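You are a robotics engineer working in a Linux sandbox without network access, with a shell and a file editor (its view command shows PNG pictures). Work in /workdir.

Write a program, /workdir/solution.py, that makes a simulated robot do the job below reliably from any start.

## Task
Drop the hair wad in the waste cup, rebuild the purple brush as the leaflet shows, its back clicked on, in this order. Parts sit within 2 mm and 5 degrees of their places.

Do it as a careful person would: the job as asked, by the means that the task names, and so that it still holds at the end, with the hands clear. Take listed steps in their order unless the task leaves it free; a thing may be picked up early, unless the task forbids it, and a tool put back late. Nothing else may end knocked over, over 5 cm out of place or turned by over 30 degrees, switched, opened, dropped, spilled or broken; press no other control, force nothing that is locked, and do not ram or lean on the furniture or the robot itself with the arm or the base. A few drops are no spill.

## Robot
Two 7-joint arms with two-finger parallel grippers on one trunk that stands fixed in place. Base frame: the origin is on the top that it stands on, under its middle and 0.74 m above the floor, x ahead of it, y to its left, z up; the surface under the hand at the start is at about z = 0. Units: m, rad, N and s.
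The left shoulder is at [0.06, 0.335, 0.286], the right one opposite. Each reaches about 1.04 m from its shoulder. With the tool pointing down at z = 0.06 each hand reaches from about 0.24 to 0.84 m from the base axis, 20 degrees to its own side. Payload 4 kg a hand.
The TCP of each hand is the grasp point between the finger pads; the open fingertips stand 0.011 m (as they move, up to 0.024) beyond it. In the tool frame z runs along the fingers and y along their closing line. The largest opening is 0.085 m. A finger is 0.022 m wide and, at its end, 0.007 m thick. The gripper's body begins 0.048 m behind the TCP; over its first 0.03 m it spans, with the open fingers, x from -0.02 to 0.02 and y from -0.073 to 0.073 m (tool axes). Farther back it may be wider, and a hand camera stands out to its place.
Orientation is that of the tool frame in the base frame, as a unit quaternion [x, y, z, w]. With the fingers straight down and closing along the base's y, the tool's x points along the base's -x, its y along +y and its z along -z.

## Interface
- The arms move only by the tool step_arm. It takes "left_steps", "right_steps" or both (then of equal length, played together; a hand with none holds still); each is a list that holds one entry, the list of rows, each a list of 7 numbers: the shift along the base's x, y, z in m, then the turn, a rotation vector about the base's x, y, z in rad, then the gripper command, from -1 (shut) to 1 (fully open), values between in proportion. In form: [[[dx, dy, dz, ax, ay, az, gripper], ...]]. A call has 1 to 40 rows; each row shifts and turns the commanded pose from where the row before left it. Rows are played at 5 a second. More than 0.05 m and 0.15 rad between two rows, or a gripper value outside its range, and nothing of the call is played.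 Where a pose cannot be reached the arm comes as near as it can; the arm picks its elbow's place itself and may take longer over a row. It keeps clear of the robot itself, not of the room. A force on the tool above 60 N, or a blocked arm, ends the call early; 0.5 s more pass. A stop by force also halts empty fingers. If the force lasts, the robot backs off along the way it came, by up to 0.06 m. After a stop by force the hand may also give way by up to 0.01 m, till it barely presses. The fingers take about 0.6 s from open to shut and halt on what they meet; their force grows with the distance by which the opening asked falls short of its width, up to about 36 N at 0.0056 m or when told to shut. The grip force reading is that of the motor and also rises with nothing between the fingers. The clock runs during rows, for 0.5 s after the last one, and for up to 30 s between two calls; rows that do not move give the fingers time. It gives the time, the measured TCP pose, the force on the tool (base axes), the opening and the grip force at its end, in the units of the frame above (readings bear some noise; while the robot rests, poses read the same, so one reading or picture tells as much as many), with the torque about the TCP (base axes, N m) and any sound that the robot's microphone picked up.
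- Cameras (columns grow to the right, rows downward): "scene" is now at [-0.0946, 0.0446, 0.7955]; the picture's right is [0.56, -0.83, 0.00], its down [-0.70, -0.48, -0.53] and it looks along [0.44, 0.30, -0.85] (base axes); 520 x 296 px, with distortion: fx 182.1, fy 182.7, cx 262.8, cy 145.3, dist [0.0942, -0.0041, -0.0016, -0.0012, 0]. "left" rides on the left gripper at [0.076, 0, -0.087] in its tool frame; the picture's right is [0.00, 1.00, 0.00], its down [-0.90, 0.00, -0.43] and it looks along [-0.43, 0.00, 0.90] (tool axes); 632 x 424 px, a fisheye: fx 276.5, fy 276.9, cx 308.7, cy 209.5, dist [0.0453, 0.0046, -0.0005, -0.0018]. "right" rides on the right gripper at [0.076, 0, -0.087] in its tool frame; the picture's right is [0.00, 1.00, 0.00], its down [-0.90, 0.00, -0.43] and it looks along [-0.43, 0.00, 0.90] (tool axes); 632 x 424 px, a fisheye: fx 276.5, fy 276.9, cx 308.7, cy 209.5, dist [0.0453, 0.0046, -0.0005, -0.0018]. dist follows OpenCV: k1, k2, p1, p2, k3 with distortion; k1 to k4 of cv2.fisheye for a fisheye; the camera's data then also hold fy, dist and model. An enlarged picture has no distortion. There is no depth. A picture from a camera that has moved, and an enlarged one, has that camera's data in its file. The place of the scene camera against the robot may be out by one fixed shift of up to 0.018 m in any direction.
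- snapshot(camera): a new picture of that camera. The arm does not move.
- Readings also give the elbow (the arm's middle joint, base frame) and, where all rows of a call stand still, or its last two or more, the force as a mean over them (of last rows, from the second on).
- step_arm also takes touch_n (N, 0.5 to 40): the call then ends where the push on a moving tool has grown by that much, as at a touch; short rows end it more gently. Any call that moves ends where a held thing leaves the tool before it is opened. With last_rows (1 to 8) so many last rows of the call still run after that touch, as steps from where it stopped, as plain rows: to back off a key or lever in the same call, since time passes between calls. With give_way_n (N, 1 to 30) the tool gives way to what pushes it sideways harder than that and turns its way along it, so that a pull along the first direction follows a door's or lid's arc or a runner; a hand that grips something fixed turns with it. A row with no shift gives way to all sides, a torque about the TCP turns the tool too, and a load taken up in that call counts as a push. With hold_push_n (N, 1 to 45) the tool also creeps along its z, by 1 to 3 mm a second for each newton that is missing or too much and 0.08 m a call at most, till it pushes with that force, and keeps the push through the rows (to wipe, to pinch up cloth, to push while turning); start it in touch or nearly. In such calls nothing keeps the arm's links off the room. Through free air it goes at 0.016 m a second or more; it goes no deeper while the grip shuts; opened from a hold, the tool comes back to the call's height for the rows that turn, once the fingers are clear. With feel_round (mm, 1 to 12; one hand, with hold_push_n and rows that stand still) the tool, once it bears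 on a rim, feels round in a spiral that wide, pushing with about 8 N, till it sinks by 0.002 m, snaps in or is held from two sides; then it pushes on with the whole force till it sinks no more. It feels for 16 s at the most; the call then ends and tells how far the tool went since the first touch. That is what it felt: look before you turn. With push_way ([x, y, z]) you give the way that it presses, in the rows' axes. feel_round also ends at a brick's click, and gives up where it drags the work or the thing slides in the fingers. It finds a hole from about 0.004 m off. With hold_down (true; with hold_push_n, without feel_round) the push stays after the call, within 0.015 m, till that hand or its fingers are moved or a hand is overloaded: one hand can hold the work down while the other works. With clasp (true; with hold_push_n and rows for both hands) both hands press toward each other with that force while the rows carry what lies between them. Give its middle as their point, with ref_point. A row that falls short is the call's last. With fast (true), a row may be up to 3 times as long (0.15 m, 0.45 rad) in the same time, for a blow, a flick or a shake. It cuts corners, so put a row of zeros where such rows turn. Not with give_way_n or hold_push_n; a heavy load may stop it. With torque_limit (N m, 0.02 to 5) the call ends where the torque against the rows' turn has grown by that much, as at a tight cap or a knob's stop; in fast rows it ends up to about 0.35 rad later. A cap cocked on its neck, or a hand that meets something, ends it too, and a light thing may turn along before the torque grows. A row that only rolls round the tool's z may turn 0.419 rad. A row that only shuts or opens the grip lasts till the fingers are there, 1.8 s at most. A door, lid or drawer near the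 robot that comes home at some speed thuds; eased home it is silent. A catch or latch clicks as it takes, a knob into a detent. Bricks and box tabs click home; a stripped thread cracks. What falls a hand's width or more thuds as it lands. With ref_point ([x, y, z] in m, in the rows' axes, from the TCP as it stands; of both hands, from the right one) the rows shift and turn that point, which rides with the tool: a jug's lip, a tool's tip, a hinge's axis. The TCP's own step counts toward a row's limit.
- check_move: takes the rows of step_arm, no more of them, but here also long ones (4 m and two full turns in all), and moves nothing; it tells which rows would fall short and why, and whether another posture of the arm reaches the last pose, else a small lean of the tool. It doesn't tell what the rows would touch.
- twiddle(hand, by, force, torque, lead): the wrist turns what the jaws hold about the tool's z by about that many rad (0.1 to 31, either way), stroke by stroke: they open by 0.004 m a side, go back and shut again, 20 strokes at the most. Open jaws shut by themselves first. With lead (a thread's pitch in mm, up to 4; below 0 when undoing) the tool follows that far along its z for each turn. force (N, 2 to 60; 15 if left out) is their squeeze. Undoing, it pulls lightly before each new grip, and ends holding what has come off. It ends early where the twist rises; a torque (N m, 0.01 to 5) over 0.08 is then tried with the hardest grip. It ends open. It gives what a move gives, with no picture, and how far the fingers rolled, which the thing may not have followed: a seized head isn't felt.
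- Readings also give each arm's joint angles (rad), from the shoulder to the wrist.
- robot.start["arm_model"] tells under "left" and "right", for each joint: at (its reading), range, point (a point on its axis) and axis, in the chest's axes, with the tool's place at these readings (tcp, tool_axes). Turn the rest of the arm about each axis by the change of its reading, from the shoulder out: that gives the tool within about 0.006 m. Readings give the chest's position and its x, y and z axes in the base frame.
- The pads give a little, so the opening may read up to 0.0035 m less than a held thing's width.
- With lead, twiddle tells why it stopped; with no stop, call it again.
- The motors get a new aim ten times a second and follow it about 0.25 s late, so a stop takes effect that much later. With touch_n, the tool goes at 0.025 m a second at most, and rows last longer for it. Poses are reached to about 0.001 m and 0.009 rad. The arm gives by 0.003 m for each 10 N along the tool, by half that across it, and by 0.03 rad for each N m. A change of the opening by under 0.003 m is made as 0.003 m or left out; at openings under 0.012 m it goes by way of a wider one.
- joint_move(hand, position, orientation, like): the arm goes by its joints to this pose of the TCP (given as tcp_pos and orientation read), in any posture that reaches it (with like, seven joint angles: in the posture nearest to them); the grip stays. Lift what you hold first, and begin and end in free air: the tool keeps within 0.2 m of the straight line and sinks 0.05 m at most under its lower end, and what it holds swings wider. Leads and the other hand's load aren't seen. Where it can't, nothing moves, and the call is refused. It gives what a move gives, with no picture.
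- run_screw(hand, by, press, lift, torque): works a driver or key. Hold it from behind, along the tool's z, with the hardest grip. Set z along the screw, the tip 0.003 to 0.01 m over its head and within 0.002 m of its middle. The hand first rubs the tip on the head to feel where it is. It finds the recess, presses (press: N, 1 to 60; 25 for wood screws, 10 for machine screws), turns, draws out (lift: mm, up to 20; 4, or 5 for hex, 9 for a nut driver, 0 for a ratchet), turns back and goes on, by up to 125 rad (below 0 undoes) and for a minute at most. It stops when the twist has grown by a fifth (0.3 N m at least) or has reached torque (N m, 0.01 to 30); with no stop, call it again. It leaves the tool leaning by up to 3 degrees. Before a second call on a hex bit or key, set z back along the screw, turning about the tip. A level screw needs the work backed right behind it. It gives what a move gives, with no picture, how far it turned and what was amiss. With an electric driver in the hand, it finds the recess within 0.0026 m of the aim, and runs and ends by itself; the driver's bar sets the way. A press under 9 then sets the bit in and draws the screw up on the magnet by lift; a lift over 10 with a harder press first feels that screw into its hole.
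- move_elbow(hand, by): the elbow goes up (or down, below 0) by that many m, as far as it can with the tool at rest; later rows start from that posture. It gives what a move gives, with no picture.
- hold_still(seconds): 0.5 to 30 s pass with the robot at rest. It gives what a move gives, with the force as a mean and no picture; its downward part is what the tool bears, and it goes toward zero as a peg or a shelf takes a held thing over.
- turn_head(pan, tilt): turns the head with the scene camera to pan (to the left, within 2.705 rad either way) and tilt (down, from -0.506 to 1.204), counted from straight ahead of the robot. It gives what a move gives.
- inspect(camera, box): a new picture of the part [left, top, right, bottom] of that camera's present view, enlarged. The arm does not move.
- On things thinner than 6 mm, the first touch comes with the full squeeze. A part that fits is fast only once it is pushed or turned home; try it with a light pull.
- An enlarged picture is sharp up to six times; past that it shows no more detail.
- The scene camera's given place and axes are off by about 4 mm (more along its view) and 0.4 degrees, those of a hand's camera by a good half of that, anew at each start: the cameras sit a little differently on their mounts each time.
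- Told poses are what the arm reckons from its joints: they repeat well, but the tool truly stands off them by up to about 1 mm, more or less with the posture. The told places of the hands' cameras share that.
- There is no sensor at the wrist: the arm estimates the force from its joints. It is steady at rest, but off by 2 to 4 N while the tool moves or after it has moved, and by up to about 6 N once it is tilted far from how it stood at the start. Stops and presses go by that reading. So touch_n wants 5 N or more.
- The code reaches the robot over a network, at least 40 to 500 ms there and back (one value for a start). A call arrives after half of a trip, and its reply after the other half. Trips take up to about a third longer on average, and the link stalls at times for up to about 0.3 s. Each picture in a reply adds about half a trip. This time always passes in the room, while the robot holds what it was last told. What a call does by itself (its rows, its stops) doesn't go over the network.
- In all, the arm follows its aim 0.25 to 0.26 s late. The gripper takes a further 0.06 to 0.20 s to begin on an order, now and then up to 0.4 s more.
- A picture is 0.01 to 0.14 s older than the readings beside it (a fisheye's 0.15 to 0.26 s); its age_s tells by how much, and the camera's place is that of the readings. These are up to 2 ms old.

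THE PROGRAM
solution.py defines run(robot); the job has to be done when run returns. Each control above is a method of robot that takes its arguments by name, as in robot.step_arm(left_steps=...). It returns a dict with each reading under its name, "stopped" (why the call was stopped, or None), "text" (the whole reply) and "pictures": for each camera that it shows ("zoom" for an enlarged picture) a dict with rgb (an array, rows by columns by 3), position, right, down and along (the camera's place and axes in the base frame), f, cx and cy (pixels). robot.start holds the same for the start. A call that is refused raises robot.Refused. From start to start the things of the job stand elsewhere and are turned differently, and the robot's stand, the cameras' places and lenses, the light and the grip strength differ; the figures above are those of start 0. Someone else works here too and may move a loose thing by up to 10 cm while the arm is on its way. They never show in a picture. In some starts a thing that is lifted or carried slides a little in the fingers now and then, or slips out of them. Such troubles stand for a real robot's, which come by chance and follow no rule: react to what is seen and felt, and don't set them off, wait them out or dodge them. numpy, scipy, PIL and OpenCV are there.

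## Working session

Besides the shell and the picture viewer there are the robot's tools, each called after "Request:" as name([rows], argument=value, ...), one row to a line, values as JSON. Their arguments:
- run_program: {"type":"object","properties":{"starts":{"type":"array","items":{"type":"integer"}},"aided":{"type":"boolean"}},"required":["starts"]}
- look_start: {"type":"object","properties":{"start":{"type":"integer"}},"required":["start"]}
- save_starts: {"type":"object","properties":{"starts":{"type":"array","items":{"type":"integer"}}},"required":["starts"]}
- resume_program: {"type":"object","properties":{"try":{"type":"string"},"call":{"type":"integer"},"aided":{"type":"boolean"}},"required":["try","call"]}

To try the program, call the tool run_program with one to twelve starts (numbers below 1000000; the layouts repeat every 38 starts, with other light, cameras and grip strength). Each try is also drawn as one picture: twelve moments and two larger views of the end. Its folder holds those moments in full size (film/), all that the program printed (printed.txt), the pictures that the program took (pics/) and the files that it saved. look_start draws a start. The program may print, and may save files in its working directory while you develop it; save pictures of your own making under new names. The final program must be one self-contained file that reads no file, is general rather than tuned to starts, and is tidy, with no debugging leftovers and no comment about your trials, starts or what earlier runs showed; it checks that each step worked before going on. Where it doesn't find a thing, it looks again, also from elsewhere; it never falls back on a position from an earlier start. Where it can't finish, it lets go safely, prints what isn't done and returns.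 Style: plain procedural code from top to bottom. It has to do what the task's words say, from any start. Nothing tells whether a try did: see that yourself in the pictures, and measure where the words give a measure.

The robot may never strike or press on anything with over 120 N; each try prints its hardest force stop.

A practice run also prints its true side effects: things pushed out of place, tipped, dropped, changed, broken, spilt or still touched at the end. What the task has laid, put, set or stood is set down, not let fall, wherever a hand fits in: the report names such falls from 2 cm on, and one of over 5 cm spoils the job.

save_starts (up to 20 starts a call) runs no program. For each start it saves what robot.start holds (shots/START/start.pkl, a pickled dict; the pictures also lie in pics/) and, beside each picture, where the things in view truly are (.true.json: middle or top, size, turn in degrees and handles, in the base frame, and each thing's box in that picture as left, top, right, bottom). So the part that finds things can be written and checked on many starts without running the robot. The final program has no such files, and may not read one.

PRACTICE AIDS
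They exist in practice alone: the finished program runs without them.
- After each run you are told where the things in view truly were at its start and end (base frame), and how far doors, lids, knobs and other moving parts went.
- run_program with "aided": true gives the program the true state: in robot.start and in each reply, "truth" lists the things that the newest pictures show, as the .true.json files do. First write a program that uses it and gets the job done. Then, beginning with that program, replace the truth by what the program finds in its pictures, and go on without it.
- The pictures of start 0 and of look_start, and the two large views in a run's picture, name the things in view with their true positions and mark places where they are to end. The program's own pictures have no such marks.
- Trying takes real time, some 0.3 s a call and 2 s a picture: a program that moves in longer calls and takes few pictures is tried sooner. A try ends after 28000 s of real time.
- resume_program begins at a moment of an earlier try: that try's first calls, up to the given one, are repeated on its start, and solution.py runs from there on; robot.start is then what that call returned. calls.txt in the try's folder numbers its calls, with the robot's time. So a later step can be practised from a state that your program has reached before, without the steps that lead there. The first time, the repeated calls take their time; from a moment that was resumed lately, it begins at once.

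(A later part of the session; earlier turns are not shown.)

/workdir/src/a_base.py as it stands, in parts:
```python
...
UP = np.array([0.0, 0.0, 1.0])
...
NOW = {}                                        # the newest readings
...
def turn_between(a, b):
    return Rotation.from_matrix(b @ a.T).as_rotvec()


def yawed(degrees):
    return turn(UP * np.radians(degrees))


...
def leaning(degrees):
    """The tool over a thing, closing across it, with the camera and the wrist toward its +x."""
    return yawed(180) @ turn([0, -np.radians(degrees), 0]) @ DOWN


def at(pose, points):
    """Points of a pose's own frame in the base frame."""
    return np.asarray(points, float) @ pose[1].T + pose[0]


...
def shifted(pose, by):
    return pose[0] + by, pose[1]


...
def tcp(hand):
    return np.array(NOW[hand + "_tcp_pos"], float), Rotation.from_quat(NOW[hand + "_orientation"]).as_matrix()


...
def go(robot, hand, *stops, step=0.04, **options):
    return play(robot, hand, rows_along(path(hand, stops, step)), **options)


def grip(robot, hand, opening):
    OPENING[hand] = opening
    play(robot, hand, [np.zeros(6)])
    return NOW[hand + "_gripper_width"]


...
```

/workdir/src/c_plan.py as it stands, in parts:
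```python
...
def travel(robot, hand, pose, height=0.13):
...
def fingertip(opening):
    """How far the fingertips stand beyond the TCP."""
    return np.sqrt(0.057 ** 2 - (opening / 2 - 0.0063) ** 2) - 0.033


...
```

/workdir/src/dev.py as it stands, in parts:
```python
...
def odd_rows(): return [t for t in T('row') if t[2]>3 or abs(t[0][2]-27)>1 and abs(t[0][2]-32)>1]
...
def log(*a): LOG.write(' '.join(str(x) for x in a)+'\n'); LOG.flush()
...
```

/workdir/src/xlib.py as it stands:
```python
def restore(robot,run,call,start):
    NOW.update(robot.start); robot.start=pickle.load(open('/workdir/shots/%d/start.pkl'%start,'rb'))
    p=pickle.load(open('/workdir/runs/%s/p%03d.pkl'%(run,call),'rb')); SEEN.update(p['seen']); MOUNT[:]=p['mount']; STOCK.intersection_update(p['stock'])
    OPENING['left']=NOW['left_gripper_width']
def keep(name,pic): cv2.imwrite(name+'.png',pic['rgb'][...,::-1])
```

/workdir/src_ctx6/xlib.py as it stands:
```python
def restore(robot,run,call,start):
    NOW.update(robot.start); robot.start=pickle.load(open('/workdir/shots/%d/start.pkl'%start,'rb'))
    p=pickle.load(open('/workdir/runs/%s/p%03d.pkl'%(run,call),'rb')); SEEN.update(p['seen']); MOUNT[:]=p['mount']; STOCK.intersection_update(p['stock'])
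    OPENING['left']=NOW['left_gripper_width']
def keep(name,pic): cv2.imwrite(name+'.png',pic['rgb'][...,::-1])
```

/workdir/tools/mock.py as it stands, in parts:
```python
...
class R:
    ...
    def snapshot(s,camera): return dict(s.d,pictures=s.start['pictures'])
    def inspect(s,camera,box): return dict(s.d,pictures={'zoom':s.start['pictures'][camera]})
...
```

Request:
run_program(starts=[0,11,14,5,7,9], aided=true)

```text
start 0: the program ran to its end; ended at 520 s after 291 calls; force stops 0; side effects: none; picture: runs/029_start0/film.png
truly, at the start (base frame, m): hair wad middle [0.373, 0.615, 0.051], turned 0.0 degrees; waste cup top [0.33, 0.723, 0.016], turned -90.0 degrees; red brush cushion middle [0.198, 0.26, 0.02], turned 165.0 degrees; pin row middle [0.352, 0.505, 0.027], turned 0.0 degrees; pin row middle [0.352, 0.463, 0.027], turned 0.0 degrees; pin row middle [0.352, 0.421, 0.027], turned 0.0 degrees; pin row middle [0.352, 0.379, 0.027], turned 0.0 degrees; pin row middle [0.352, 0.337, 0.027], turned 0.0 degrees; pin row middle [0.352, 0.295, 0.027], turned 0.0 degrees; pin row middle [0.352, 0.253, 0.027], turned 0.0 degrees; pin row middle [0.352, 0.211, 0.027], turned 0.0 degrees; pin row middle [0.352, 0.169, 0.027], turned 0.0 degrees; pin row middle [0.352, 0.127, 0.027], turned 0.0 degrees; purple brush back middle [0.211, 0.145, 0.019], turned -118.0 degrees; hairbrush middle [0.3, 0.615, 0.029], turned 0.0 degrees; brush leaflet middle [0.578, 0.422, 0.133], turned -91.0 degrees
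truly, at the end (base frame, m): hair wad middle [0.373, 0.615, 0.051], turned 0.0 degrees; waste cup top [0.33, 0.723, 0.016], turned -90.0 degrees; red brush cushion middle [0.246, 0.47, 0.04], turned -90.0 degrees; pin row middle [0.321, 0.518, 0.022], turned 4.0 degrees; pin row middle [0.352, 0.463, 0.027], turned 0.0 degrees; pin row middle [0.352, 0.421, 0.027], turned 0.0 degrees; pin row middle [0.352, 0.379, 0.027], turned 0.0 degrees; pin row middle [0.352, 0.337, 0.027], turned 0.0 degrees; pin row middle [0.352, 0.295, 0.027], turned 0.0 degrees; pin row middle [0.352, 0.253, 0.027], turned 0.0 degrees; pin row middle [0.352, 0.211, 0.027], turned 0.0 degrees; pin row middle [0.352, 0.169, 0.027], turned 0.0 degrees; pin row middle [0.352, 0.127, 0.027], turned 0.0 degrees; purple brush back middle [0.211, 0.145, 0.019], turned -118.0 degrees; hairbrush middle [0.3, 0.615, 0.029], turned 0.0 degrees; waste cup middle [0.33, 0.723, 0.042], turned -90.0 degrees
fit_cushion: stopped in row 7 (right hand): the held thing left the tool; the commanded pose is now the measured one
fit_row: injected drop
fit_row: no room to grip the row
fit_row: no room to grip the row
fit_row: no room to grip the row
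fit_row: no room to grip the row
fit_row: no room to grip the row
fit_row: no room to grip the row
fit_row: no room to grip the row
ok [False]

start 11: the program ran to its end; ended at 407 s after 245 calls; force stops 0; side effects: none; picture: runs/029_start11/film.png
truly, at the start (base frame, m): hair wad middle [0.452, 0.541, 0.051], turned -2.0 degrees; waste cup top [0.38, 0.673, 0.016], turned -90.0 degrees; red brush cushion middle [0.244, 0.198, 0.02], turned 66.0 degrees; pin row middle [0.402, 0.455, 0.027], turned 0.0 degrees; pin row middle [0.402, 0.413, 0.027], turned 0.0 degrees; pin row middle [0.402, 0.371, 0.027], turned 0.0 degrees; pin row middle [0.402, 0.329, 0.027], turned 0.0 degrees; pin row middle [0.402, 0.287, 0.027], turned 0.0 degrees; pin row middle [0.402, 0.245, 0.027], turned 0.0 degrees; pin row middle [0.402, 0.203, 0.027], turned 0.0 degrees; pin row middle [0.402, 0.161, 0.027], turned 0.0 degrees; pin row middle [0.402, 0.119, 0.027], turned 0.0 degrees; pin row middle [0.402, 0.077, 0.027], turned 0.0 degrees; purple brush back middle [0.285, 0.058, 0.019], turned -103.0 degrees; hairbrush middle [0.379, 0.543, 0.029], turned -2.0 degrees; brush leaflet middle [0.621, 0.369, 0.133], turned -91.0 degrees
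truly, at the end (base frame, m): hair wad middle [0.451, 0.538, 0.051], turned -1.0 degrees; waste cup top [0.38, 0.673, 0.016], turned -90.0 degrees; red brush cushion middle [0.295, 0.421, 0.04], turned -90.0 degrees; pin row middle [0.345, 0.414, 0.02], turned 90.0 degrees; pin row middle [0.402, 0.414, 0.027], turned 0.0 degrees; pin row middle [0.401, 0.372, 0.027], turned 0.0 degrees; pin row middle [0.401, 0.33, 0.027], turned 0.0 degrees; pin row middle [0.401, 0.288, 0.027], turned 0.0 degrees; pin row middle [0.401, 0.246, 0.027], turned 0.0 degrees; pin row middle [0.401, 0.204, 0.027], turned 0.0 degrees; pin row middle [0.401, 0.162, 0.027], turned 0.0 degrees; pin row middle [0.401, 0.12, 0.027], turned 0.0 degrees; pin row middle [0.4, 0.078, 0.027], turned 0.0 degrees; purple brush back middle [0.283, 0.06, 0.019], turned -104.0 degrees; waste cup middle [0.38, 0.673, 0.042], turned -90.0 degrees; hairbrush middle [0.379, 0.54, 0.029], turned -1.0 degrees
fit_row: injected drop
fit_row: no room to grip the row
fit_row: no room to grip the row
fit_row: no room to grip the row
fit_row: no room to grip the row
fit_row: no room to grip the row
fit_row: no room to grip the row
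fit_row: the row did not come up
ok [False]

start 14: the program ran to its end; ended at 441 s after 270 calls; force stops 0; side effects: none; picture: runs/029_start14/film.png
truly, at the start (base frame, m): hair wad middle [0.373, 0.615, 0.051], turned 0.0 degrees; waste cup top [0.33, 0.723, 0.016], turned -90.0 degrees; red brush cushion middle [0.172, 0.245, 0.018], turned 6.0 degrees; pin row middle [0.352, 0.505, 0.027], turned 0.0 degrees; pin row middle [0.352, 0.463, 0.027], turned 0.0 degrees; pin row middle [0.352, 0.421, 0.027], turned 0.0 degrees; pin row middle [0.352, 0.379, 0.027], turned 0.0 degrees; pin row middle [0.352, 0.337, 0.027], turned 0.0 degrees; pin row middle [0.352, 0.295, 0.027], turned 0.0 degrees; pin row middle [0.352, 0.253, 0.027], turned 0.0 degrees; pin row middle [0.352, 0.211, 0.027], turned 0.0 degrees; pin row middle [0.352, 0.169, 0.027], turned 0.0 degrees; pin row middle [0.352, 0.127, 0.027], turned 0.0 degrees; purple brush back middle [0.191, 0.114, 0.019], turned -172.0 degrees; brush leaflet middle [0.579, 0.38, 0.133], turned -87.0 degrees; purple brush handle middle [0.245, 0.405, 0.043], turned -90.0 degrees
truly, at the end (base frame, m): hair wad middle [0.373, 0.615, 0.051], turned 0.0 degrees; red brush cushion middle [0.245, 0.47, 0.04], turned -90.0 degrees; pin row middle [0.24, 0.473, 0.047], turned 72.0 degrees; pin row middle [0.352, 0.463, 0.027], turned 0.0 degrees; pin row middle [0.352, 0.421, 0.027], turned 0.0 degrees; pin row middle [0.352, 0.379, 0.027], turned 0.0 degrees; pin row middle [0.352, 0.337, 0.027], turned 0.0 degrees; pin row middle [0.352, 0.295, 0.027], turned 0.0 degrees; pin row middle [0.352, 0.253, 0.027], turned 0.0 degrees; pin row middle [0.352, 0.211, 0.027], turned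 0.0 degrees; pin row middle [0.352, 0.169, 0.027], turned 0.0 degrees; pin row middle [0.352, 0.127, 0.027], turned 0.0 degrees; purple brush back middle [0.191, 0.114, 0.019], turned -172.0 degrees; hairbrush middle [0.3, 0.615, 0.029], turned 0.0 degrees; waste cup middle [0.33, 0.723, 0.042], turned -90.0 degrees; brush board middle [0.3, 0.425, 0.023], turned -90.0 degrees
fit_row: injected drop
fit_row: no room to grip the row
fit_row: no room to grip the row
fit_row: no room to grip the row
fit_row: no room to grip the row
fit_row: no room to grip the row
fit_row: no room to grip the row
fit_row: no room to grip the row
ok [False]

start 5: the program ran to its end; ended at 1027 s after 484 calls; force stops 0; side effects: sb row1 is still touched; picture: runs/029_start5/film.png
truly, at the start (base frame, m): hair wad middle [0.373, 0.615, 0.051], turned 0.0 degrees; waste cup top [0.33, 0.723, 0.016], turned -90.0 degrees; red brush cushion middle [0.196, 0.231, 0.02], turned 163.0 degrees; pin row middle [0.352, 0.505, 0.027], turned 0.0 degrees; pin row middle [0.352, 0.463, 0.027], turned 0.0 degrees; pin row middle [0.352, 0.421, 0.027], turned 0.0 degrees; pin row middle [0.352, 0.379, 0.027], turned 0.0 degrees; pin row middle [0.352, 0.337, 0.027], turned 0.0 degrees; pin row middle [0.352, 0.295, 0.027], turned 0.0 degrees; pin row middle [0.352, 0.253, 0.027], turned 0.0 degrees; pin row middle [0.352, 0.211, 0.027], turned 0.0 degrees; pin row middle [0.352, 0.169, 0.027], turned 0.0 degrees; pin row middle [0.352, 0.127, 0.027], turned 0.0 degrees; purple brush back middle [0.236, 0.068, 0.018], turned 160.0 degrees; purple brush handle middle [0.245, 0.405, 0.043], turned -90.0 degrees; brush leaflet middle [0.559, 0.389, 0.133], turned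 -90.0 degrees
truly, at the end (base frame, m): hair wad middle [0.373, 0.615, 0.051], turned 0.0 degrees; waste cup top [0.33, 0.723, 0.016], turned -90.0 degrees; red brush cushion middle [0.245, 0.471, 0.04], turned 90.0 degrees; pin row middle [0.322, -0.34, 0.243], turned -87.0 degrees; pin row middle [0.352, 0.463, 0.027], turned 0.0 degrees; pin row middle [0.352, 0.421, 0.027], turned 0.0 degrees; pin row middle [0.352, 0.379, 0.027], turned 0.0 degrees; pin row middle [0.352, 0.337, 0.027], turned 0.0 degrees; pin row middle [0.352, 0.295, 0.027], turned 0.0 degrees; pin row middle [0.352, 0.253, 0.027], turned 0.0 degrees; pin row middle [0.352, 0.211, 0.027], turned 0.0 degrees; pin row middle [0.352, 0.169, 0.027], turned 0.0 degrees; pin row middle [0.352, 0.127, 0.027], turned 0.0 degrees; purple brush back middle [0.236, 0.068, 0.018], turned 160.0 degrees; hairbrush middle [0.3, 0.615, 0.029], turned 0.0 degrees; waste cup middle [0.33, 0.723, 0.042], turned -90.0 degrees
fit_row: injected drop
fit_row: the right hand missed its grip
fit_row: the right hand missed its grip
fit_row: the right hand missed its grip
fit_row: the right hand missed its grip
fit_row: the right hand missed its grip
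fit_row: the right hand missed its grip
fit_row: not found: a pin row
ok [False]

start 7: the program ran to its end; ended at 786 s after 454 calls; force stops 0; side effects: none; picture: runs/029_start7/film.png
truly, at the start (base frame, m): hair wad middle [0.373, 0.615, 0.051], turned 0.0 degrees; waste cup top [0.33, 0.723, 0.016], turned -90.0 degrees; red brush cushion middle [0.189, 0.249, 0.02], turned -128.0 degrees; pin row middle [0.352, 0.505, 0.027], turned 0.0 degrees; pin row middle [0.352, 0.463, 0.027], turned 0.0 degrees; pin row middle [0.352, 0.421, 0.027], turned 0.0 degrees; pin row middle [0.352, 0.379, 0.027], turned 0.0 degrees; pin row middle [0.352, 0.337, 0.027], turned 0.0 degrees; pin row middle [0.352, 0.295, 0.027], turned 0.0 degrees; pin row middle [0.352, 0.253, 0.027], turned 0.0 degrees; pin row middle [0.352, 0.211, 0.027], turned 0.0 degrees; pin row middle [0.352, 0.169, 0.027], turned 0.0 degrees; pin row middle [0.352, 0.127, 0.027], turned 0.0 degrees; purple brush back middle [0.202, 0.057, 0.015], turned -79.0 degrees; waste cup middle [0.33, 0.723, 0.042], turned -90.0 degrees; hairbrush middle [0.3, 0.615, 0.029], turned 0.0 degrees
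truly, at the end (base frame, m): hair wad middle [0.373, 0.615, 0.051], turned 0.0 degrees; waste cup top [0.33, 0.723, 0.016], turned -90.0 degrees; red brush cushion middle [0.245, 0.469, 0.04], turned 90.0 degrees; pin row middle [0.226, 0.469, 0.032], turned 90.0 degrees; pin row middle [0.35, 0.462, 0.034], turned 0.0 degrees; pin row middle [0.352, 0.421, 0.027], turned 0.0 degrees; pin row middle [0.352, 0.379, 0.027], turned 0.0 degrees; pin row middle [0.352, 0.337, 0.027], turned 0.0 degrees; pin row middle [0.352, 0.295, 0.027], turned 0.0 degrees; pin row middle [0.431, -0.029, 0.001], turned -180.0 degrees; pin row middle [0.352, 0.211, 0.027], turned 0.0 degrees; pin row middle [0.352, 0.169, 0.027], turned 0.0 degrees; pin row middle [0.352, 0.127, 0.027], turned 0.0 degrees; purple brush back middle [0.201, 0.057, 0.015], turned -79.0 degrees; hairbrush middle [0.3, 0.615, 0.029], turned 0.0 degrees; waste cup middle [0.33, 0.723, 0.042], turned -90.0 degrees
fit_row: injected drop
fit_row: the left hand missed its grip
fit_row: injected drop
fit_row: stopped in row 29 (left hand): the held thing left the tool; the commanded pose is now the measured one
fit_row: the left hand missed its grip
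fit_row: the left hand missed its grip
fit_row: the left hand missed its grip
fit_row: the left hand missed its grip
fit_row: the right hand missed its grip
fit_row: the right hand missed its grip
ok [True, False]

start 9: the program ran to its end; ended at 611 s after 364 calls; force stops 0; side effects: none; picture: runs/029_start9/film.png
truly, at the start (base frame, m): hair wad middle [0.373, 0.615, 0.051], turned 0.0 degrees; waste cup top [0.364, 0.713, 0.016], turned -89.0 degrees; red brush cushion middle [0.2, 0.241, 0.02], turned -171.0 degrees; pin row middle [0.352, 0.505, 0.027], turned 0.0 degrees; pin row middle [0.352, 0.463, 0.027], turned 0.0 degrees; pin row middle [0.352, 0.421, 0.027], turned 0.0 degrees; pin row middle [0.352, 0.379, 0.027], turned 0.0 degrees; pin row middle [0.352, 0.337, 0.027], turned 0.0 degrees; pin row middle [0.352, 0.295, 0.027], turned 0.0 degrees; pin row middle [0.352, 0.253, 0.027], turned 0.0 degrees; pin row middle [0.352, 0.211, 0.027], turned 0.0 degrees; pin row middle [0.352, 0.169, 0.027], turned 0.0 degrees; pin row middle [0.352, 0.127, 0.027], turned 0.0 degrees; purple brush back middle [0.18, 0.103, 0.017], turned 71.0 degrees; purple brush handle middle [0.245, 0.405, 0.043], turned -90.0 degrees; brush board middle [0.3, 0.425, 0.023], turned -90.0 degrees
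truly, at the end (base frame, m): hair wad middle [0.373, 0.614, 0.051], turned 0.0 degrees; waste cup top [0.364, 0.712, 0.016], turned -89.0 degrees; red brush cushion middle [0.245, 0.469, 0.04], turned 90.0 degrees; pin row middle [0.225, 0.469, 0.032], turned 91.0 degrees; pin row middle [0.352, 0.462, 0.027], turned 0.0 degrees; pin row middle [0.352, 0.42, 0.027], turned 0.0 degrees; pin row middle [0.352, 0.378, 0.027], turned 0.0 degrees; pin row middle [0.148, 0.467, 0.001], turned 89.0 degrees; pin row middle [0.352, 0.294, 0.027], turned 0.0 degrees; pin row middle [0.352, 0.252, 0.027], turned 0.0 degrees; pin row middle [0.352, 0.21, 0.027], turned 0.0 degrees; pin row middle [0.352, 0.168, 0.027], turned 0.0 degrees; pin row middle [0.352, 0.126, 0.027], turned 0.0 degrees; purple brush back middle [0.18, 0.102, 0.017], turned 71.0 degrees; hairbrush middle [0.3, 0.614, 0.029], turned 0.0 degrees; waste cup middle [0.364, 0.712, 0.042], turned -89.0 degrees
fit_row: injected drop
fit_row: injected drop
fit_row: no room to grip the row
fit_row: no room to grip the row
fit_row: no room to grip the row
fit_row: no room to grip the row
fit_row: no room to grip the row
fit_row: no room to grip the row
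fit_row: no room to grip the row
ok [True, False]
```

```bash
cd /workdir; for s in 0 11 14 9; do echo "== $s"; sed -n '/INJECT/,$p' runs/029_start$s/log.txt | grep -v "SETBACK\|put_back\|fit \|slot_cover\|free_spot\|follow_board" | cut -c1-230 | head -${N:-14}; done
```

```text
== 0
#121 t0 INJECT row 0.24 [311.0 494.2 104.8] y32.7 t171.3
#146 t265 loose_row (array([321.1, 518.1,  21.6]), 'x', array([-1.  , -0.08,  0.01]), 'z', array([-0.07,  0.84, -0.53])) near [0.311 0.494 0.025] T[([321, 518, 22], 4.0, 123)]
#146 t265 best_grasp row of 896: None
#170 t307 loose_row (array([321.2, 517.9,  22.1]), 'x', array([1.  , 0.07, 0.  ]), 'z', array([-0.06,  0.84, -0.54])) near [0.321 0.518 0.025] T[([321, 518, 22], 4.0, 123)]
#170 t307 best_grasp row of 938: None
#194 t346 loose_row (array([321.1, 518.1,  22. ]), 'x', array([1.  , 0.07, 0.  ]), 'z', array([-0.05,  0.84, -0.54])) near [0.321 0.518 0.025] T[([321, 518, 22], 4.0, 123)]
#194 t346 best_grasp row of 938: None
#218 t389 loose_row (array([321.1, 517.8,  22.2]), 'x', array([-1.  , -0.07, -0.  ]), 'z', array([-0.06,  0.84, -0.54])) near [0.321 0.518 0.025] T[([321, 518, 22], 4.0, 123)]
#218 t389 best_grasp row of 896: None
#242 t430 loose_row (array([321.2, 517.2,  22.6]), 'x', array([-1.  , -0.06, -0.  ]), 'z', array([-0.05,  0.85, -0.53])) near [0.321 0.518 0.025] T[([321, 518, 22], 4.0, 123)]
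#242 t430 best_grasp row of 896: None
#266 t469 loose_row (array([321.1, 518. ,  22.1]), 'x', array([-1.  , -0.06, -0.01]), 'z', array([-0.05,  0.84, -0.54])) near [0.321 0.517 0.025] T[([321, 518, 22], 4.0, 123)]
#266 t469 best_grasp row of 938: None
#290 t510 loose_row (array([321.1, 517.6,  22.3]), 'x', array([-1.  , -0.07, -0.  ]), 'z', array([-0.05,  0.84, -0.54])) near [0.321 0.518 0.025] T[([321, 518, 22], 4.0, 123)]
== 11
#59 t0 INJECT row 0.58 [305.9 431.0 105.3] y70.7 t170.3
  #75 elbow [-0.878, 0.185, -0.824, 2.484, 0.782, 0.508, 1.487] [-0.878, 0.185, -0.824, 2.484, 0.782, 0.508, 1.485] [0.3037, 0.4263, 0.1336]
#85 t142 loose_row (array([346.7, 415. ,  16.3]), 'x', array([-0.,  1., -0.]), 'z', array([-0.95,  0.  ,  0.31])) near [0.306 0.431 0.025] T[([344, 415, 16], 90.0, 75)]
#85 t142 best_grasp row of 686: None
  #100 elbow [-1.038, 0.571, -1.361, 2.363, 1.101, 0.949, 1.012] [-0.386, 0.211, -0.391, 2.379, 0.649, 0.525, 1.545] [0.3448, 0.4106, 0.1346]
#110 t183 loose_row (array([343.9, 415.1,  17.3]), 'x', array([-0., -1.,  0.]), 'z', array([-0.97,  0.  ,  0.25])) near [0.347 0.415 0.025] T[([344, 415, 16], 90.0, 75)]
#110 t183 best_grasp row of 518: None
#134 t222 loose_row (array([343.7, 415. ,  17.3]), 'x', array([-0.,  1., -0.]), 'z', array([-0.97, -0.  ,  0.25])) near [0.344 0.415 0.025] T[([344, 415, 16], 90.0, 75)]
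#134 t222 best_grasp row of 518: None
#158 t260 loose_row (array([344.3, 415.1,  16.9]), 'x', array([ 0.01,  1.  , -0.01]), 'z', array([-0.97,  0.01,  0.26])) near [0.344 0.415 0.025] T[([344, 415, 16], 90.0, 75)]
#158 t260 best_grasp row of 490: None
  #173 elbow [-1.038, 0.504, -1.302, 2.375, 1.066, 0.867, 1.065] [-0.749, 0.276, -0.824, 2.382, 0.822, 0.606, 1.358] [0.3415, 0.4106, 0.1347]
#183 t300 loose_row (array([344. , 415.1,  17.1]), 'x', array([ 0.01,  1.  , -0.01]), 'z', array([-0.97,  0.01,  0.25])) near [0.344 0.415 0.025] T[([344, 415, 16], 90.0, 75)]
#183 t300 best_grasp row of 504: None
== 14
#91 t0 INJECT row 0.76 [227.8 474.7 105.7] y90.3 t168.1
  #107 elbow [-1.681, 1.131, -1.866, 2.351, 1.051, 1.454, 1.386] [-1.344, 0.23, -0.686, 2.361, 0.244, 0.623, 2.56] [0.2398, 0.495, 0.1313]
#117 t197 loose_row (array([239.2, 473.4,  47.3]), 'x', array([0.3 , 0.95, 0.01]), 'z', array([-0.94,  0.29,  0.19])) near [0.228 0.475 0.025] T[([240, 473, 47], 72.0, 78)]
#117 t197 best_grasp row of 532: None
  #127 elbow [0.251, 0.553, -0.867, 1.435, 0.419, 1.342, -1.136] [0.419, 0.471, -0.555, 1.442, 0.246, 1.297, -0.99] [0.3946, 0.0001, 0.2702]
  #133 elbow [-1.7, 0.997, -1.754, 2.34, 1.031, 1.29, 1.48] [-1.309, 0.243, -0.689, 2.347, 0.264, 0.621, 2.515] [0.2506, 0.4945, 0.1314]
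#143 t237 loose_row (array([239.3, 473.2,  47.5]), 'x', array([0.3 , 0.95, 0.  ]), 'z', array([-0.94,  0.3 ,  0.18])) near [0.239 0.473 0.025] T[([240, 473, 47], 72.0, 78)]
#143 t237 best_grasp row of 532: None
  #153 elbow [0.276, 0.546, -0.831, 1.424, 0.401, 1.349, -1.124] [0.445, 0.468, -0.517, 1.435, 0.23, 1.3, -0.981] [0.3947, -0.0005, 0.2707]
  #159 elbow [-1.7, 0.967, -1.731, 2.337, 1.018, 1.267, 1.499] [-1.18, 0.218, -0.534, 2.349, 0.188, 0.614, 2.597] [0.2507, 0.4936, 0.1314]
#169 t278 loose_row (array([239.1, 473.2,  47.3]), 'x', array([0.3 , 0.95, 0.  ]), 'z', array([-0.94,  0.3 ,  0.18])) near [0.239 0.473 0.025] T[([240, 473, 47], 72.0, 78)]
#169 t278 best_grasp row of 532: None
  #184 elbow [-1.609, 1.204, -1.913, 2.334, 1.07, 1.552, 1.309] [-1.059, 0.202, -0.398, 2.349, 0.138, 0.614, 2.649] [0.2501, 0.4939, 0.1318]
#194 t317 loose_row (array([239.3, 473.4,  47.9]), 'x', array([ 0.3 ,  0.95, -0.  ]), 'z', array([-0.94,  0.29,  0.2 ])) near [0.239 0.473 0.025] T[([240, 473, 47], 72.0, 78)]
== 9
#87 t0 INJECT row 0.27 [301.1 492.1 105.6] y38.6 t171.7
#112 t202 loose_row (array([314.8, 500.2,  32.8]), 'x', array([-0.72, -0.6 ,  0.34]), 'z', array([-0.69,  0.65, -0.31])) near [0.301 0.492 0.025] T[([316, 500, 33], 40.0, 109)]
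#113 t202 best_grasp row of 812: ('left', np.float64(3.9), '[321.1 498.6 43.0] y137.8 t150.2', 0.085)
#117 t214 close_on left [322.0 501.2 43.8] y138.1 t150.5 w0.076 cost 3.9 q[-0.5  0.8  0.6]
  #121 stop stopped in row 10 (left hand): the force on the tool changed [0.4256, -0.0385, 0.0143] 0.076 0.2498
#123 t228 set_down left [426.2 -38.2 14.4] y90.0 t180.0
#136 t248 loose_row (array([425. , -29.7,   1.5]), 'x', array([ 1., -0., -0.]), 'z', array([0.  , 1.  , 0.04])) near [ 0.426 -0.038  0.025] T[([426, -30, 1], 0.0, 88)]
#141 t265 close_on right [426.0 -33.3 15.0] y-90.6 t179.8 w0.076 cost 0.0 q[0.9 0.8 0.3]
#146 t274 close_on left [430.8 -4.5 122.5] y-8.4 t133.8 w0.0036 cost 0.0 q[ 0.   0.8 -0.3]
#149 t282 hand_over ok
#152 t287 fit_ends d[ 0.3  0.4 -4.8] r[ 1.8  0.5 -0. ] s[0.95 0.55 0.91] c[226.5 470.7  67.3] t2.1 T([227, 471, 67], 90.0, 2)
#155 t292 sink True
#161 t297 fit_row None
holder 4
```

```bash
cd /workdir; for s in 5 7; do echo "== $s"; sed -n '/INJECT/,$p' runs/029_start$s/log.txt | grep -v "SETBACK\|put_back\|fit \|slot_cover\|free_spot\|follow_board" | cut -c1-210 | head -62; done
```

```text
== 5
#89 t0 INJECT row 0.38 [283.9 488.5 105.8] y51.7 t171.8
#114 t184 loose_row (array([319.6, 488.7,  27.2]), 'x', array([0.87, 0.48, 0.01]), 'z', array([ 0.48, -0.87,  0.06])) near [0.284 0.488 0.025] T[([319, 489, 26], 29.0, 87)]
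#115 t184 best_grasp row of 504: ('left', np.float64(6.1), '[330.7 468.5 32.9] y-60.7 t146.7', 0.085)
#119 t202 close_on left [330.9 467.8 33.7] y-60.4 t146.8 w0.0819 cost 6.1 q[0.2 0.7 0.2]
  #123 stop stopped in row 10 (left hand): the force on the tool changed [0.4257, -0.0088, 0.0202] 0.0819 0.2504
#125 t217 set_down left [425.1 -9.2 22.4] y90.0 t165.7
#138 t238 loose_row (array([425.7, -30.6,   1.6]), 'x', array([ 1.  , -0.  ,  0.01]), 'z', array([0.  , 1.  , 0.05])) near [ 0.426 -0.009  0.025] T[([426, -30, 1], 180.0, 88)]
  #161 elbow [0.511, 0.88, -0.812, 1.395, 0.826, 1.363, 0.635] [0.742, 0.754, -0.337, 1.407, 0.499, 1.194, 0.862] [0.4235, -0.0347, 0.1341]
#171 t301 loose_row (array([431.5, -31.1,   1.6]), 'x', array([-1.  , -0.01, -0.01]), 'z', array([-0.01,  1.  ,  0.04])) near [ 0.426 -0.03   0.025] T[([431, -31, 1], -180.0, 88)]
  #175 stop stopped in row 8 (right hand): the force on the tool changed [0.4777, 0.1238, 0.2555] 0.0853 0.0103
#203 t362 loose_row (array([447.1, -29. ,   2.4]), 'x', array([1.  , 0.01, 0.01]), 'z', array([-0.01,  1.  ,  0.05])) near [ 0.433 -0.03   0.025] T[([447, -29, 1], -180.0, 88)]
  #205 elbow [-0.531, 0.764, -0.902, 1.532, -0.251, 1.143, -0.028] [-0.086, 0.585, -0.103, 1.552, -0.73, 1.353, 0.372] [0.4929, 0.1251, 0.256]
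#236 t428 loose_row (array([453.3, -28.4,   1.8]), 'x', array([1.  , 0.01, 0.01]), 'z', array([-0.01,  1.  ,  0.04])) near [ 0.449 -0.028  0.025] T[([453, -28, 1], -180.0, 88)]
  #238 elbow [-0.531, 0.791, -0.918, 1.504, -0.223, 1.154, -0.049] [-0.187, 0.618, -0.265, 1.518, -0.648, 1.316, 0.3] [0.4998, 0.1272, 0.2544]
  #260 elbow [0.459, 0.939, -0.883, 1.318, 0.901, 1.422, 0.665] [0.691, 0.794, -0.361, 1.328, 0.529, 1.227, 0.899] [0.4557, -0.0334, 0.1345]
#270 t496 loose_row (array([468.8, -25.2,   1.8]), 'x', array([1.  , 0.02, 0.01]), 'z', array([-0.02,  1.  ,  0.05])) near [ 0.457 -0.029  0.025] T[([469, -25, 1], -179.0, 88)]
  #293 elbow [0.452, 0.934, -0.845, 1.299, 0.881, 1.398, 0.716] [0.764, 0.78, -0.171, 1.314, 0.396, 1.178, 1.026] [0.4705, -0.0299, 0.1332]
#303 t560 loose_row (array([477.2, -24.8,   1.8]), 'x', array([1.  , 0.02, 0.01]), 'z', array([-0.02,  1.  ,  0.04])) near [ 0.473 -0.026  0.025] T[([477, -24, 1], -179.0, 88)]
#335 t619 loose_row None near [ 0.479 -0.028  0.025] T[([322, -339, 243], -87.0, 89)]
#347 t651 loose_row None near [ 0.365 -0.03   0.025] T[([322, -339, 243], -87.0, 90)]
#359 t681 loose_row None near [0.365 0.08  0.025] T[([322, -339, 242], -87.0, 90)]
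  #370 elbow [0.41, 0.597, -1.096, 2.135, 1.073, 0.799, 1.649] [0.951, 0.353, -0.297, 2.15, 0.517, 0.476, 2.18] [0.2423, -0.0257, 0.1342]
#372 t717 loose_row None near [ 0.245 -0.029  0.025] T[([322, -339, 241], -87.0, 90)]
  #383 elbow [1.084, 0.346, 1.061, 2.353, -0.918, 0.67, -1.41] [0.648, 0.241, 0.483, 2.339, -0.677, 0.504, -1.693] [0.3634, 0.1944, 0.1342]
#385 t744 loose_row None near [0.365 0.19  0.025] T[([322, -339, 241], -87.0, 90)]
#397 t779 loose_row None near [0.245 0.081 0.025] T[([322, -339, 241], -87.0, 90)]
#409 t806 loose_row None near [0.245 0.191 0.025] T[([322, -339, 241], -87.0, 90)]
#421 t836 loose_row None near [0.366 0.3   0.025] T[([322, -340, 243], -87.0, 90)]
#433 t866 loose_row None near [0.246 0.301 0.025] T[([322, -340, 245], -87.0, 90)]
  #444 elbow [0.131, 0.374, 0.857, 2.25, -0.756, 0.85, -0.824] [0.026, 0.342, 0.71, 2.246, -0.702, 0.803, -0.892] [0.3631, 0.4148, 0.1334]
#446 t902 loose_row None near [0.366 0.41  0.025] T[([322, -340, 245], -87.0, 90)]
#458 t936 loose_row None near [0.246 0.411 0.025] T[([322, -339, 245], -87.0, 90)]
  #469 elbow [-0.126, 0.541, 0.934, 2.049, -0.782, 1.054, -0.574] [-0.553, 0.417, 0.314, 2.033, -0.506, 0.86, -0.881] [0.3638, 0.5238, 0.1334]
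#471 t975 loose_row None near [0.366 0.52  0.025] T[([322, -340, 244], -87.0, 90)]
#483 t1009 loose_row None near [0.246 0.521 0.025] T[([322, -340, 243], -87.0, 90)]
wall {'step_arm': 887, 'joint_move': 16, 'snapshot': 23, 'move_elbow': 23, 'inspect': 125, 'check_move': 191} cpu 195
== 7
#85 t0 INJECT row 0.32 [293.1 490.3 104.9] y45.2 t171.9
#110 t176 loose_row (array([311.3, 497.7,  32.1]), 'x', array([-0.57, -0.74,  0.34]), 'z', array([-0.82,  0.52, -0.24])) near [0.293 0.49  0.025] T[([311, 498, 32], 53.0, 104)]
#111 t176 best_grasp row of 770: ('left', np.float64(2.1), '[316.6 497.7 40.6] y141.5 t158.9', 0.085)
#141 t224 loose_row (array([323.9, 505.8,  26.7]), 'x', array([ 0.52, -0.86, -0.  ]), 'z', array([-0.85, -0.52,  0.06])) near [0.323 0.505 0.025] T[([324, 506, 26], 121.0, 88)]
#142 t224 best_grasp row of 490: ('left', np.float64(3.2), '[341.5 516.9 30.4] y31.1 t158.9', 0.085)
#146 t237 close_on left [341.8 517.5 32.7] y31.1 t159.4 w0.0756 cost 3.2 q[-0.4  0.8  0.3]
  #150 stop stopped in row 10 (left hand): the force on the tool changed [0.4235, -0.0483, 0.0208] 0.0756 0.2492
#152 t251 set_down left [424.7 -48.3 22.7] y-90.0 t180.0
#165 t266 loose_row (array([423.4, -33.4,   1.3]), 'x', array([-1.  ,  0.04, -0.  ]), 'z', array([0.04, 1.  , 0.04])) near [ 0.424 -0.048  0.025] T[([424, -33, 1], -2.0, 88), ([350, 462, 34], 0.0, 11)]
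#170 t284 close_on right [423.9 -37.0 15.0] y-92.1 t179.8 w0.0756 cost 0.0 q[0.7 0.8 0.1]
  #172 elbow [-0.044, 0.536, -0.045, 1.637, -0.763, 1.342, 0.419] [-0.044, 0.536, -0.045, 1.637, -0.763, 1.342, 0.419] [0.4692, 0.1216, 0.2556]
#176 t296 close_on left [429.2 -7.7 122.9] y-8.0 t134.0 w0.0032 cost 0.0 q[ 0.2  0.7 -0.1]
#179 t304 hand_over ok
#182 t309 fit_ends d[ 0.1  0.1 -2.5] r[ 0.2 -1.8 -0. ] s[0.64 0.15 0.53] c[227.4 468.8  69.4] t1.7 T([227, 468, 67], 89.0, 2)
#184 t313 sink True
#190 t318 fit_row None
holder 6
#194 t323 spine_at [352.5 252.8 27.4] y-0.1 t0.0 T([352, 253, 27], 0.0, 0)
#198 t329 close_on left [357.8 252.3 61.1] y0.3 t168.1 w0.0036 cost 0.0 q[0.3 0.6 0.2]
  #200 stop stopped in row 4 (left hand): the held thing left the tool;  [0.3353, 0.2929, 0.1051] 0.0 0.2502
#200 t0 INJECT row 0.39 [335.3 292.9 105.1] y15.8 t169.8
#225 t364 loose_row (array([352. , 240.9,  22.9]), 'x', array([-1.,  0., -0.]), 'z', array([-0.  , -0.84, -0.54])) near [0.335 0.293 0.025] T[([350, 462, 34], 0.0, 11), ([352, 241, 22], 0.0, 125)]
#226 t364 best_grasp row of 924: ('left', np.float64(0.0), '[352.0 256.9 41.5] y89.8 t180.0', 0.085)
#230 t377 close_on left [352.0 256.4 40.9] y90.0 t179.9 w0.0756 cost 0.0 q[0.3 0.5 0.1]
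  #232 stop stopped in row 29 (left hand): the held thing left the tool; [0.4248, -0.049, 0.0501] 0.0112 0.2503
  #249 elbow [0.48, 0.969, -0.983, 1.342, 0.948, 1.464, 0.56] [0.838, 0.756, -0.194, 1.36, 0.389, 1.183, 0.929] [0.4231, -0.0525, 0.1346]
#259 t425 loose_row (array([460.9, -32.7,   1.2]), 'x', array([-0.5 , -0.87, -0.  ]), 'z', array([-0.86,  0.5 ,  0.05])) near [ 0.424 -0.049  0.025] T[([350, 462, 34], 0.0, 11), ([461, -32, 1], -120.0, 88)]
#260 t425 best_grasp row of 490: ('left', np.float64(2.7), '[464.4 -34.7 9.3] y-30.0 t180.0', 0.085)
#290 t477 loose_row (array([461.2, -38.9,   1.3]), 'x', array([-0.53, -0.85,  0.  ]), 'z', array([-0.85,  0.53,  0.05])) near [ 0.47  -0.038  0.025] T[([350, 462, 34], 0.0, 11), ([462, -38, 1], -121.0, 88)]
#291 t477 best_grasp row of 490: ('left', np.float64(3.0), '[477.3 -48.9 8.8] y-31.7 t180.0', 0.085)
  #307 elbow [0.202, 0.606, -1.0, 1.424, 0.508, 1.384, -1.21] [0.661, 0.422, -0.176, 1.447, 0.073, 1.276, -0.841] [0.3938, -0.0017, 0.2705]
#322 t536 loose_row (array([466.6, -40.2,   1.1]), 'x', array([ 0.53,  0.85, -0.  ]), 'z', array([-0.85,  0.53,  0.04])) near [ 0.481 -0.053  0.025] T[([350, 462, 34], 0.0, 11), ([467, -40, 1], -122.0, 88)]
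#323 t536 best_grasp row of 490: ('left', np.float64(4.5), '[482.7 -50.2 8.7] y-31.8 t180.0', 0.085)
  #339 elbow [0.29, 0.536, -0.806, 1.435, 0.391, 1.333, -1.114] [0.492, 0.452, -0.447, 1.443, 0.201, 1.286, -0.953] [0.3938, -0.0013, 0.27]
#354 t591 loose_row (array([469. , -44.3,   1.4]), 'x', array([-0.53, -0.85,  0.  ]), 'z', array([-0.85,  0.53,  0.04])) near [ 0.488 -0.054  0.025] T[([350, 462, 34], 0.0, 11), ([469, -44, 1], -122.0, 88)]
#355 t591 best_grasp row of 490: ('left', np.float64(5.7), '[476.6 -49.1 9.5] y-31.8 t180.0', 0.085)
  #371 elbow [0.192, 0.623, -1.042, 1.424, 0.541, 1.4, -1.243] [0.508, 0.452, -0.424, 1.438, 0.194, 1.292, -0.951] [0.3938, -0.0018, 0.27]
#386 t650 loose_row (array([469.3, -46.7,   1.1]), 'x', array([ 0.52,  0.85, -0.  ]), 'z', array([-0.85,  0.52,  0.05])) near [ 0.482 -0.052  0.025] T[([350, 462, 34], 0.0, 11), ([470, -46, 1], -121.0, 88)]
#387 t650 best_grasp row of 490: ('left', np.float64(6.8), '[452.2 -36.2 8.2] y-31.5 t180.0', 0.085)
#391 t665 close_on left [452.4 -37.0 11.6] y-31.5 t179.6 w0.082 cost 6.8 q[ 0.5  0.9 -0.4]
  #395 stop stopped in row 10 (left hand): the force on the tool changed [0.4236, -0.0122, 0.0119] 0.082 0.2503
#397 t676 set_down left [423.5 -12.3 13.6] y-90.0 t180.0
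#410 t692 loose_row (array([424.2, -31.9,   1.6]), 'x', array([ 1., -0.,  0.]), 'z', array([0.  , 1.  , 0.05])) near [ 0.424 -0.012  0.025] T[([350, 462, 34], 0.0, 11), ([425, -31, 1], -180.0, 88)]
  #412 elbow [-0.522, 0.696, -0.843, 1.618, -0.339, 1.115, 0.038] [-0.129, 0.545, -0.175, 1.634, -0.712, 1.299, 0.367] [0.4706, 0.1219, 0.2552]
  #415 stop stopped in row 9 (right hand): the force on the tool changed [0.4707, 0.1221, 0.2551] 0.0852 0.0109
  #434 elbow [0.503, 0.878, -0.82, 1.4, 0.824, 1.356, 0.627] [0.901, 0.721, -0.049, 1.417, 0.3, 1.129, 1.007] [0.4234, -0.0361, 0.1341]
  #443 elbow [1.274, 0.618, 0.813, 1.847, -0.833, 0.763, -2.115] [0.927, 0.522, 0.283, 1.831, -0.405, 0.597, -2.482] [0.4237, -0.0279, 0.1347]
#445 t758 loose_row (array([437.8, -31.2,   1.7]), 'x', array([ 1.  , -0.01,  0.  ]), 'z', array([0.01, 1.  , 0.05])) near [ 0.426 -0.032  0.025] T[([350, 462, 34], 0.0, 11), ([438, -31, 1], 180.0, 88)]
  #449 stop stopped in row 8 (right hand): the force on the tool changed [0.4842, 0.1236, 0.2538] 0.0852 0.011
wall {'step_arm': 710, 'joint_move': 13, 'snapshot': 25, 'move_elbow': 20, 'inspect': 91, 'check_move': 44} cpu 63
```

```bash
cd /workdir; sed -n '136,150p;172,180p' runs/029_start5/calls.txt | cut -c1-260; ls runs/029_start5 | head -30; cat tools/toy.py | head -70
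```

```text
136 237.4 s step_arm
137 238.2 s step_arm
138 238.4 s inspect
139 247.5 s step_arm
140 248.7 s step_arm
141 252.4 s step_arm
142 254.7 s step_arm
143 256.7 s step_arm
144 259.0 s step_arm
145 260.3 s step_arm
146 261.1 s step_arm
147 266.2 s step_arm
148 267.0 s step_arm
149 267.2 s inspect
150 268.9 s step_arm
172 309.4 s step_arm
173 310.2 s step_arm
174 313.9 s step_arm
175 316.4 s step_arm
176 319.3 s step_arm
177 321.7 s step_arm
178 323.0 s step_arm
179 323.8 s step_arm
180 328.9 s step_arm
calls.txt
film
film.png
log.txt
p007.pkl
p011.pkl
p014.pkl
p017.pkl
p020.pkl
p023.pkl
p027.pkl
p029.pkl
p032.pkl
p036.pkl
p038.pkl
p056.pkl
p058.pkl
p067.pkl
p079.pkl
p083.pkl
p094.pkl
p098.pkl
p101.pkl
p106.pkl
p110.pkl
p114.pkl
p130.pkl
p134.pkl
p138.pkl
p149.pkl
# my own toy model, built from measured sizes (frame coordinates, true heights)
import mujoco, numpy as np
from scipy.spatial.transform import Rotation as Ro
def box(p,h,rgba='0.75 0.6 0.4 1',q=''): return '<geom type="box" pos="%f %f %f" size="%f %f %f" rgba="%s" %s/>'%(*p,*h,rgba,q)
def world(k,extra=''):
    s=['<geom type="plane" size="1 1 .1" rgba=".6 .55 .45 1"/>',box((-.0445,-.055,.006),(.35,.12,.006))]
    for i in range(10):
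        x=.0355-.042*i
        for sg in(-1,1):
            s.append(box((x+sg*.0035,-.107,.0185),(.002,.0425,.0065),'.35 .4 .45 1')); s.append(box((x,-.107+sg*.0408,.0185),(.0015,.0017,.0065),'.35 .4 .45 1'))
        if i>k: s.append(box((x,-.107,.0415),(.0019,.041,.0015),'.9 .9 .9 1')); s.append(box((x,-.107,.026),(.00075,.0377,.014),'.9 .9 .9 1'))
    s+=[box((0,0,.022),(.055,.034,.01)),box((0,0,.036),(.049,.029,.004),'.7 .55 .8 1'),box((0,0,.044),(.0455,.026,.004),'.6 .1 .1 1'),box((-.13,0,.026),(.012,.019,.014))]
    s.append('<geom type="capsule" fromto="-.05 0 .04 -.17 0 .04" size=".011" rgba=".7 .55 .8 1"/>')
    row='<body name="row"><freejoint/><geom type="box" pos="0 0 -.0015" size=".041 .0019 .0015" rgba="1 1 1 1"/><geom type="box" pos="0 0 -.017" size=".03775 .00075 .014" density="640" rgba=".8 .8 .9 1"/></body>'
    return mujoco.MjModel.from_xml_string('<mujoco><option timestep="0.0005" cone="elliptic" impratio="5" integrator="implicitfast"/><default><geom friction="0.6" solref="0.003 1" solimp=".95 .99 .0005"/></default><worldbody>%s%s%s</worldbody></mujoco>'%(''.join(s),row,extra))
def drop(m,k,t,rng,top=.087):
    d=mujoco.MjData(m); a=np.array([.0355-.042*k,-.107,top]); b=np.array([0,.0043*(4.5-k),top])
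    n=max(np.linalg.norm(b-a)/.04,11.2)/5
    d.qpos[:3]=a+t*(b-a); d.qpos[3:7]=np.roll(Ro.from_euler('z',-90+90*t,degrees=True).as_quat(),1)
    f=rng.uniform(.3,1)
    d.qvel[:3]=f*(b-a)/n; d.qvel[3:6]=[rng.normal()*.5,rng.normal()*.5,f*np.pi/2/n]
    mujoco.mj_step(m,d,2400)
    return d
def pose(d): return d.qpos[:3].copy(),Ro.from_quat(np.roll(d.qpos[3:7],-1)).as_matrix()
if __name__=='__main__':
    import pickle
    rng=np.random.default_rng(0); out=[]
    for k in range(10):
        m=world(k)
        for j in range(40):
            t=rng.uniform(0,1); out.append((k,t,pose(drop(m,k,t,rng))))
    pickle.dump(out,open('/workdir/view/drops.pkl','wb'))
```

```bash
cd /workdir; cat > src/x10.py <<'E'
def run(robot):
    restore(robot,'029_start5',138,5)
    travel(robot,'left',(np.array([0.43,0.2,0.2]),leaning(0)))
    def truth():
        robot.snapshot(camera='right'); t=odd_rows(); log('   truth',t); return np.array(t[0][0])/1000,yawed((t[0][1]+90)%180-90)
    travel(robot,'right',(np.array([0.42,-0.03,0.1]),yawed(-90)@leaning(0)))
    for k,(dx,extra) in enumerate([(0,-0.002),(0.001,0.0),(-0.001,-0.004),(0.002,-0.003),(-0.002,-0.001),(0,-0.005),(0.003,-0.002),(-0.003,-0.002)]):
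        grip(robot,'right',0.085)
        row=truth()
        R=row[1]@yawed(-90)@leaning(0); p=at(row,[dx,-0.004,0])*[1,1,0]+UP*(fingertip(0.085)-0.005)
        travel(robot,'right',(p+0.03*UP,R),0.0)
        go(robot,'right',(p,R),step=0.005,touch_n=7); z=tcp('right')[0][2]; f=NOW['right_force']
        go(robot,'right',shifted(tcp('right'),-extra*UP))
        f1=NOW['right_force']; z1=tcp('right')[0][2]; tl=turn_between(R,tcp('right')[1])
        keep('a%d'%k,robot.inspect(camera='right',box=[160,150,460,400])['pictures']['zoom'])
        w=grip(robot,'right',0.0); f2=NOW['right_force']; z2=tcp('right')[0][2]
        keep('b%d'%k,robot.inspect(camera='right',box=[160,150,460,400])['pictures']['zoom'])
        go(robot,'right',shifted(tcp('right'),0.03*UP),step=0.01)
        log(k,dx,extra,'touch z %.4f'%z,f,'z1 %.4f'%z1,np.round(tl,3),f1,'w',w,f2,z2,'after',NOW['right_gripper_width']); truth()
        go(robot,'right',(np.r_[p[:2],z2+0.001],R),step=0.005,touch_n=6)
        grip(robot,'right',0.085); go(robot,'right',shifted(tcp('right'),0.07*UP))
E
tools/build.sh g_main.py xlib.py x10.py dev.py
```

```text
(no output)
```

Request:
resume_program(try="029_start5", call=138, aided=true)

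```text
start 5: the program ran to its end; ended at 362 s after 106 calls; force stops 0; side effects: none; picture: runs/030_start5/film.png
truly, at the start (base frame, m): hair wad middle [0.373, 0.615, 0.051], turned 0.0 degrees; waste cup top [0.33, 0.723, 0.016], turned -90.0 degrees; red brush cushion middle [0.196, 0.231, 0.02], turned 163.0 degrees; pin row middle [0.352, 0.505, 0.027], turned 0.0 degrees; pin row middle [0.352, 0.463, 0.027], turned 0.0 degrees; pin row middle [0.352, 0.421, 0.027], turned 0.0 degrees; pin row middle [0.352, 0.379, 0.027], turned 0.0 degrees; pin row middle [0.352, 0.337, 0.027], turned 0.0 degrees; pin row middle [0.352, 0.295, 0.027], turned 0.0 degrees; pin row middle [0.352, 0.253, 0.027], turned 0.0 degrees; pin row middle [0.352, 0.211, 0.027], turned 0.0 degrees; pin row middle [0.352, 0.169, 0.027], turned 0.0 degrees; pin row middle [0.352, 0.127, 0.027], turned 0.0 degrees; purple brush back middle [0.236, 0.068, 0.018], turned 160.0 degrees; purple brush handle middle [0.245, 0.405, 0.043], turned -90.0 degrees; brush leaflet middle [0.559, 0.389, 0.133], turned -90.0 degrees
truly, at the end (base frame, m): hair wad middle [0.373, 0.615, 0.051], turned 0.0 degrees; waste cup top [0.33, 0.723, 0.016], turned -90.0 degrees; red brush cushion middle [0.245, 0.471, 0.04], turned 90.0 degrees; pin row middle [0.524, -0.054, 0.001], turned 177.0 degrees; pin row middle [0.352, 0.463, 0.027], turned 0.0 degrees; pin row middle [0.352, 0.421, 0.027], turned 0.0 degrees; pin row middle [0.352, 0.379, 0.027], turned 0.0 degrees; pin row middle [0.352, 0.337, 0.027], turned 0.0 degrees; pin row middle [0.352, 0.295, 0.027], turned 0.0 degrees; pin row middle [0.352, 0.253, 0.027], turned 0.0 degrees; pin row middle [0.352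, 0.211, 0.027], turned 0.0 degrees; pin row middle [0.352, 0.169, 0.027], turned 0.0 degrees; pin row middle [0.352, 0.127, 0.027], turned 0.0 degrees; purple brush back middle [0.236, 0.068, 0.018], turned 160.0 degrees; brush leaflet middle [0.559, 0.389, 0.133], turned -90.0 degrees; purple brush handle middle [0.245, 0.406, 0.043], turned -90.0 degrees
```

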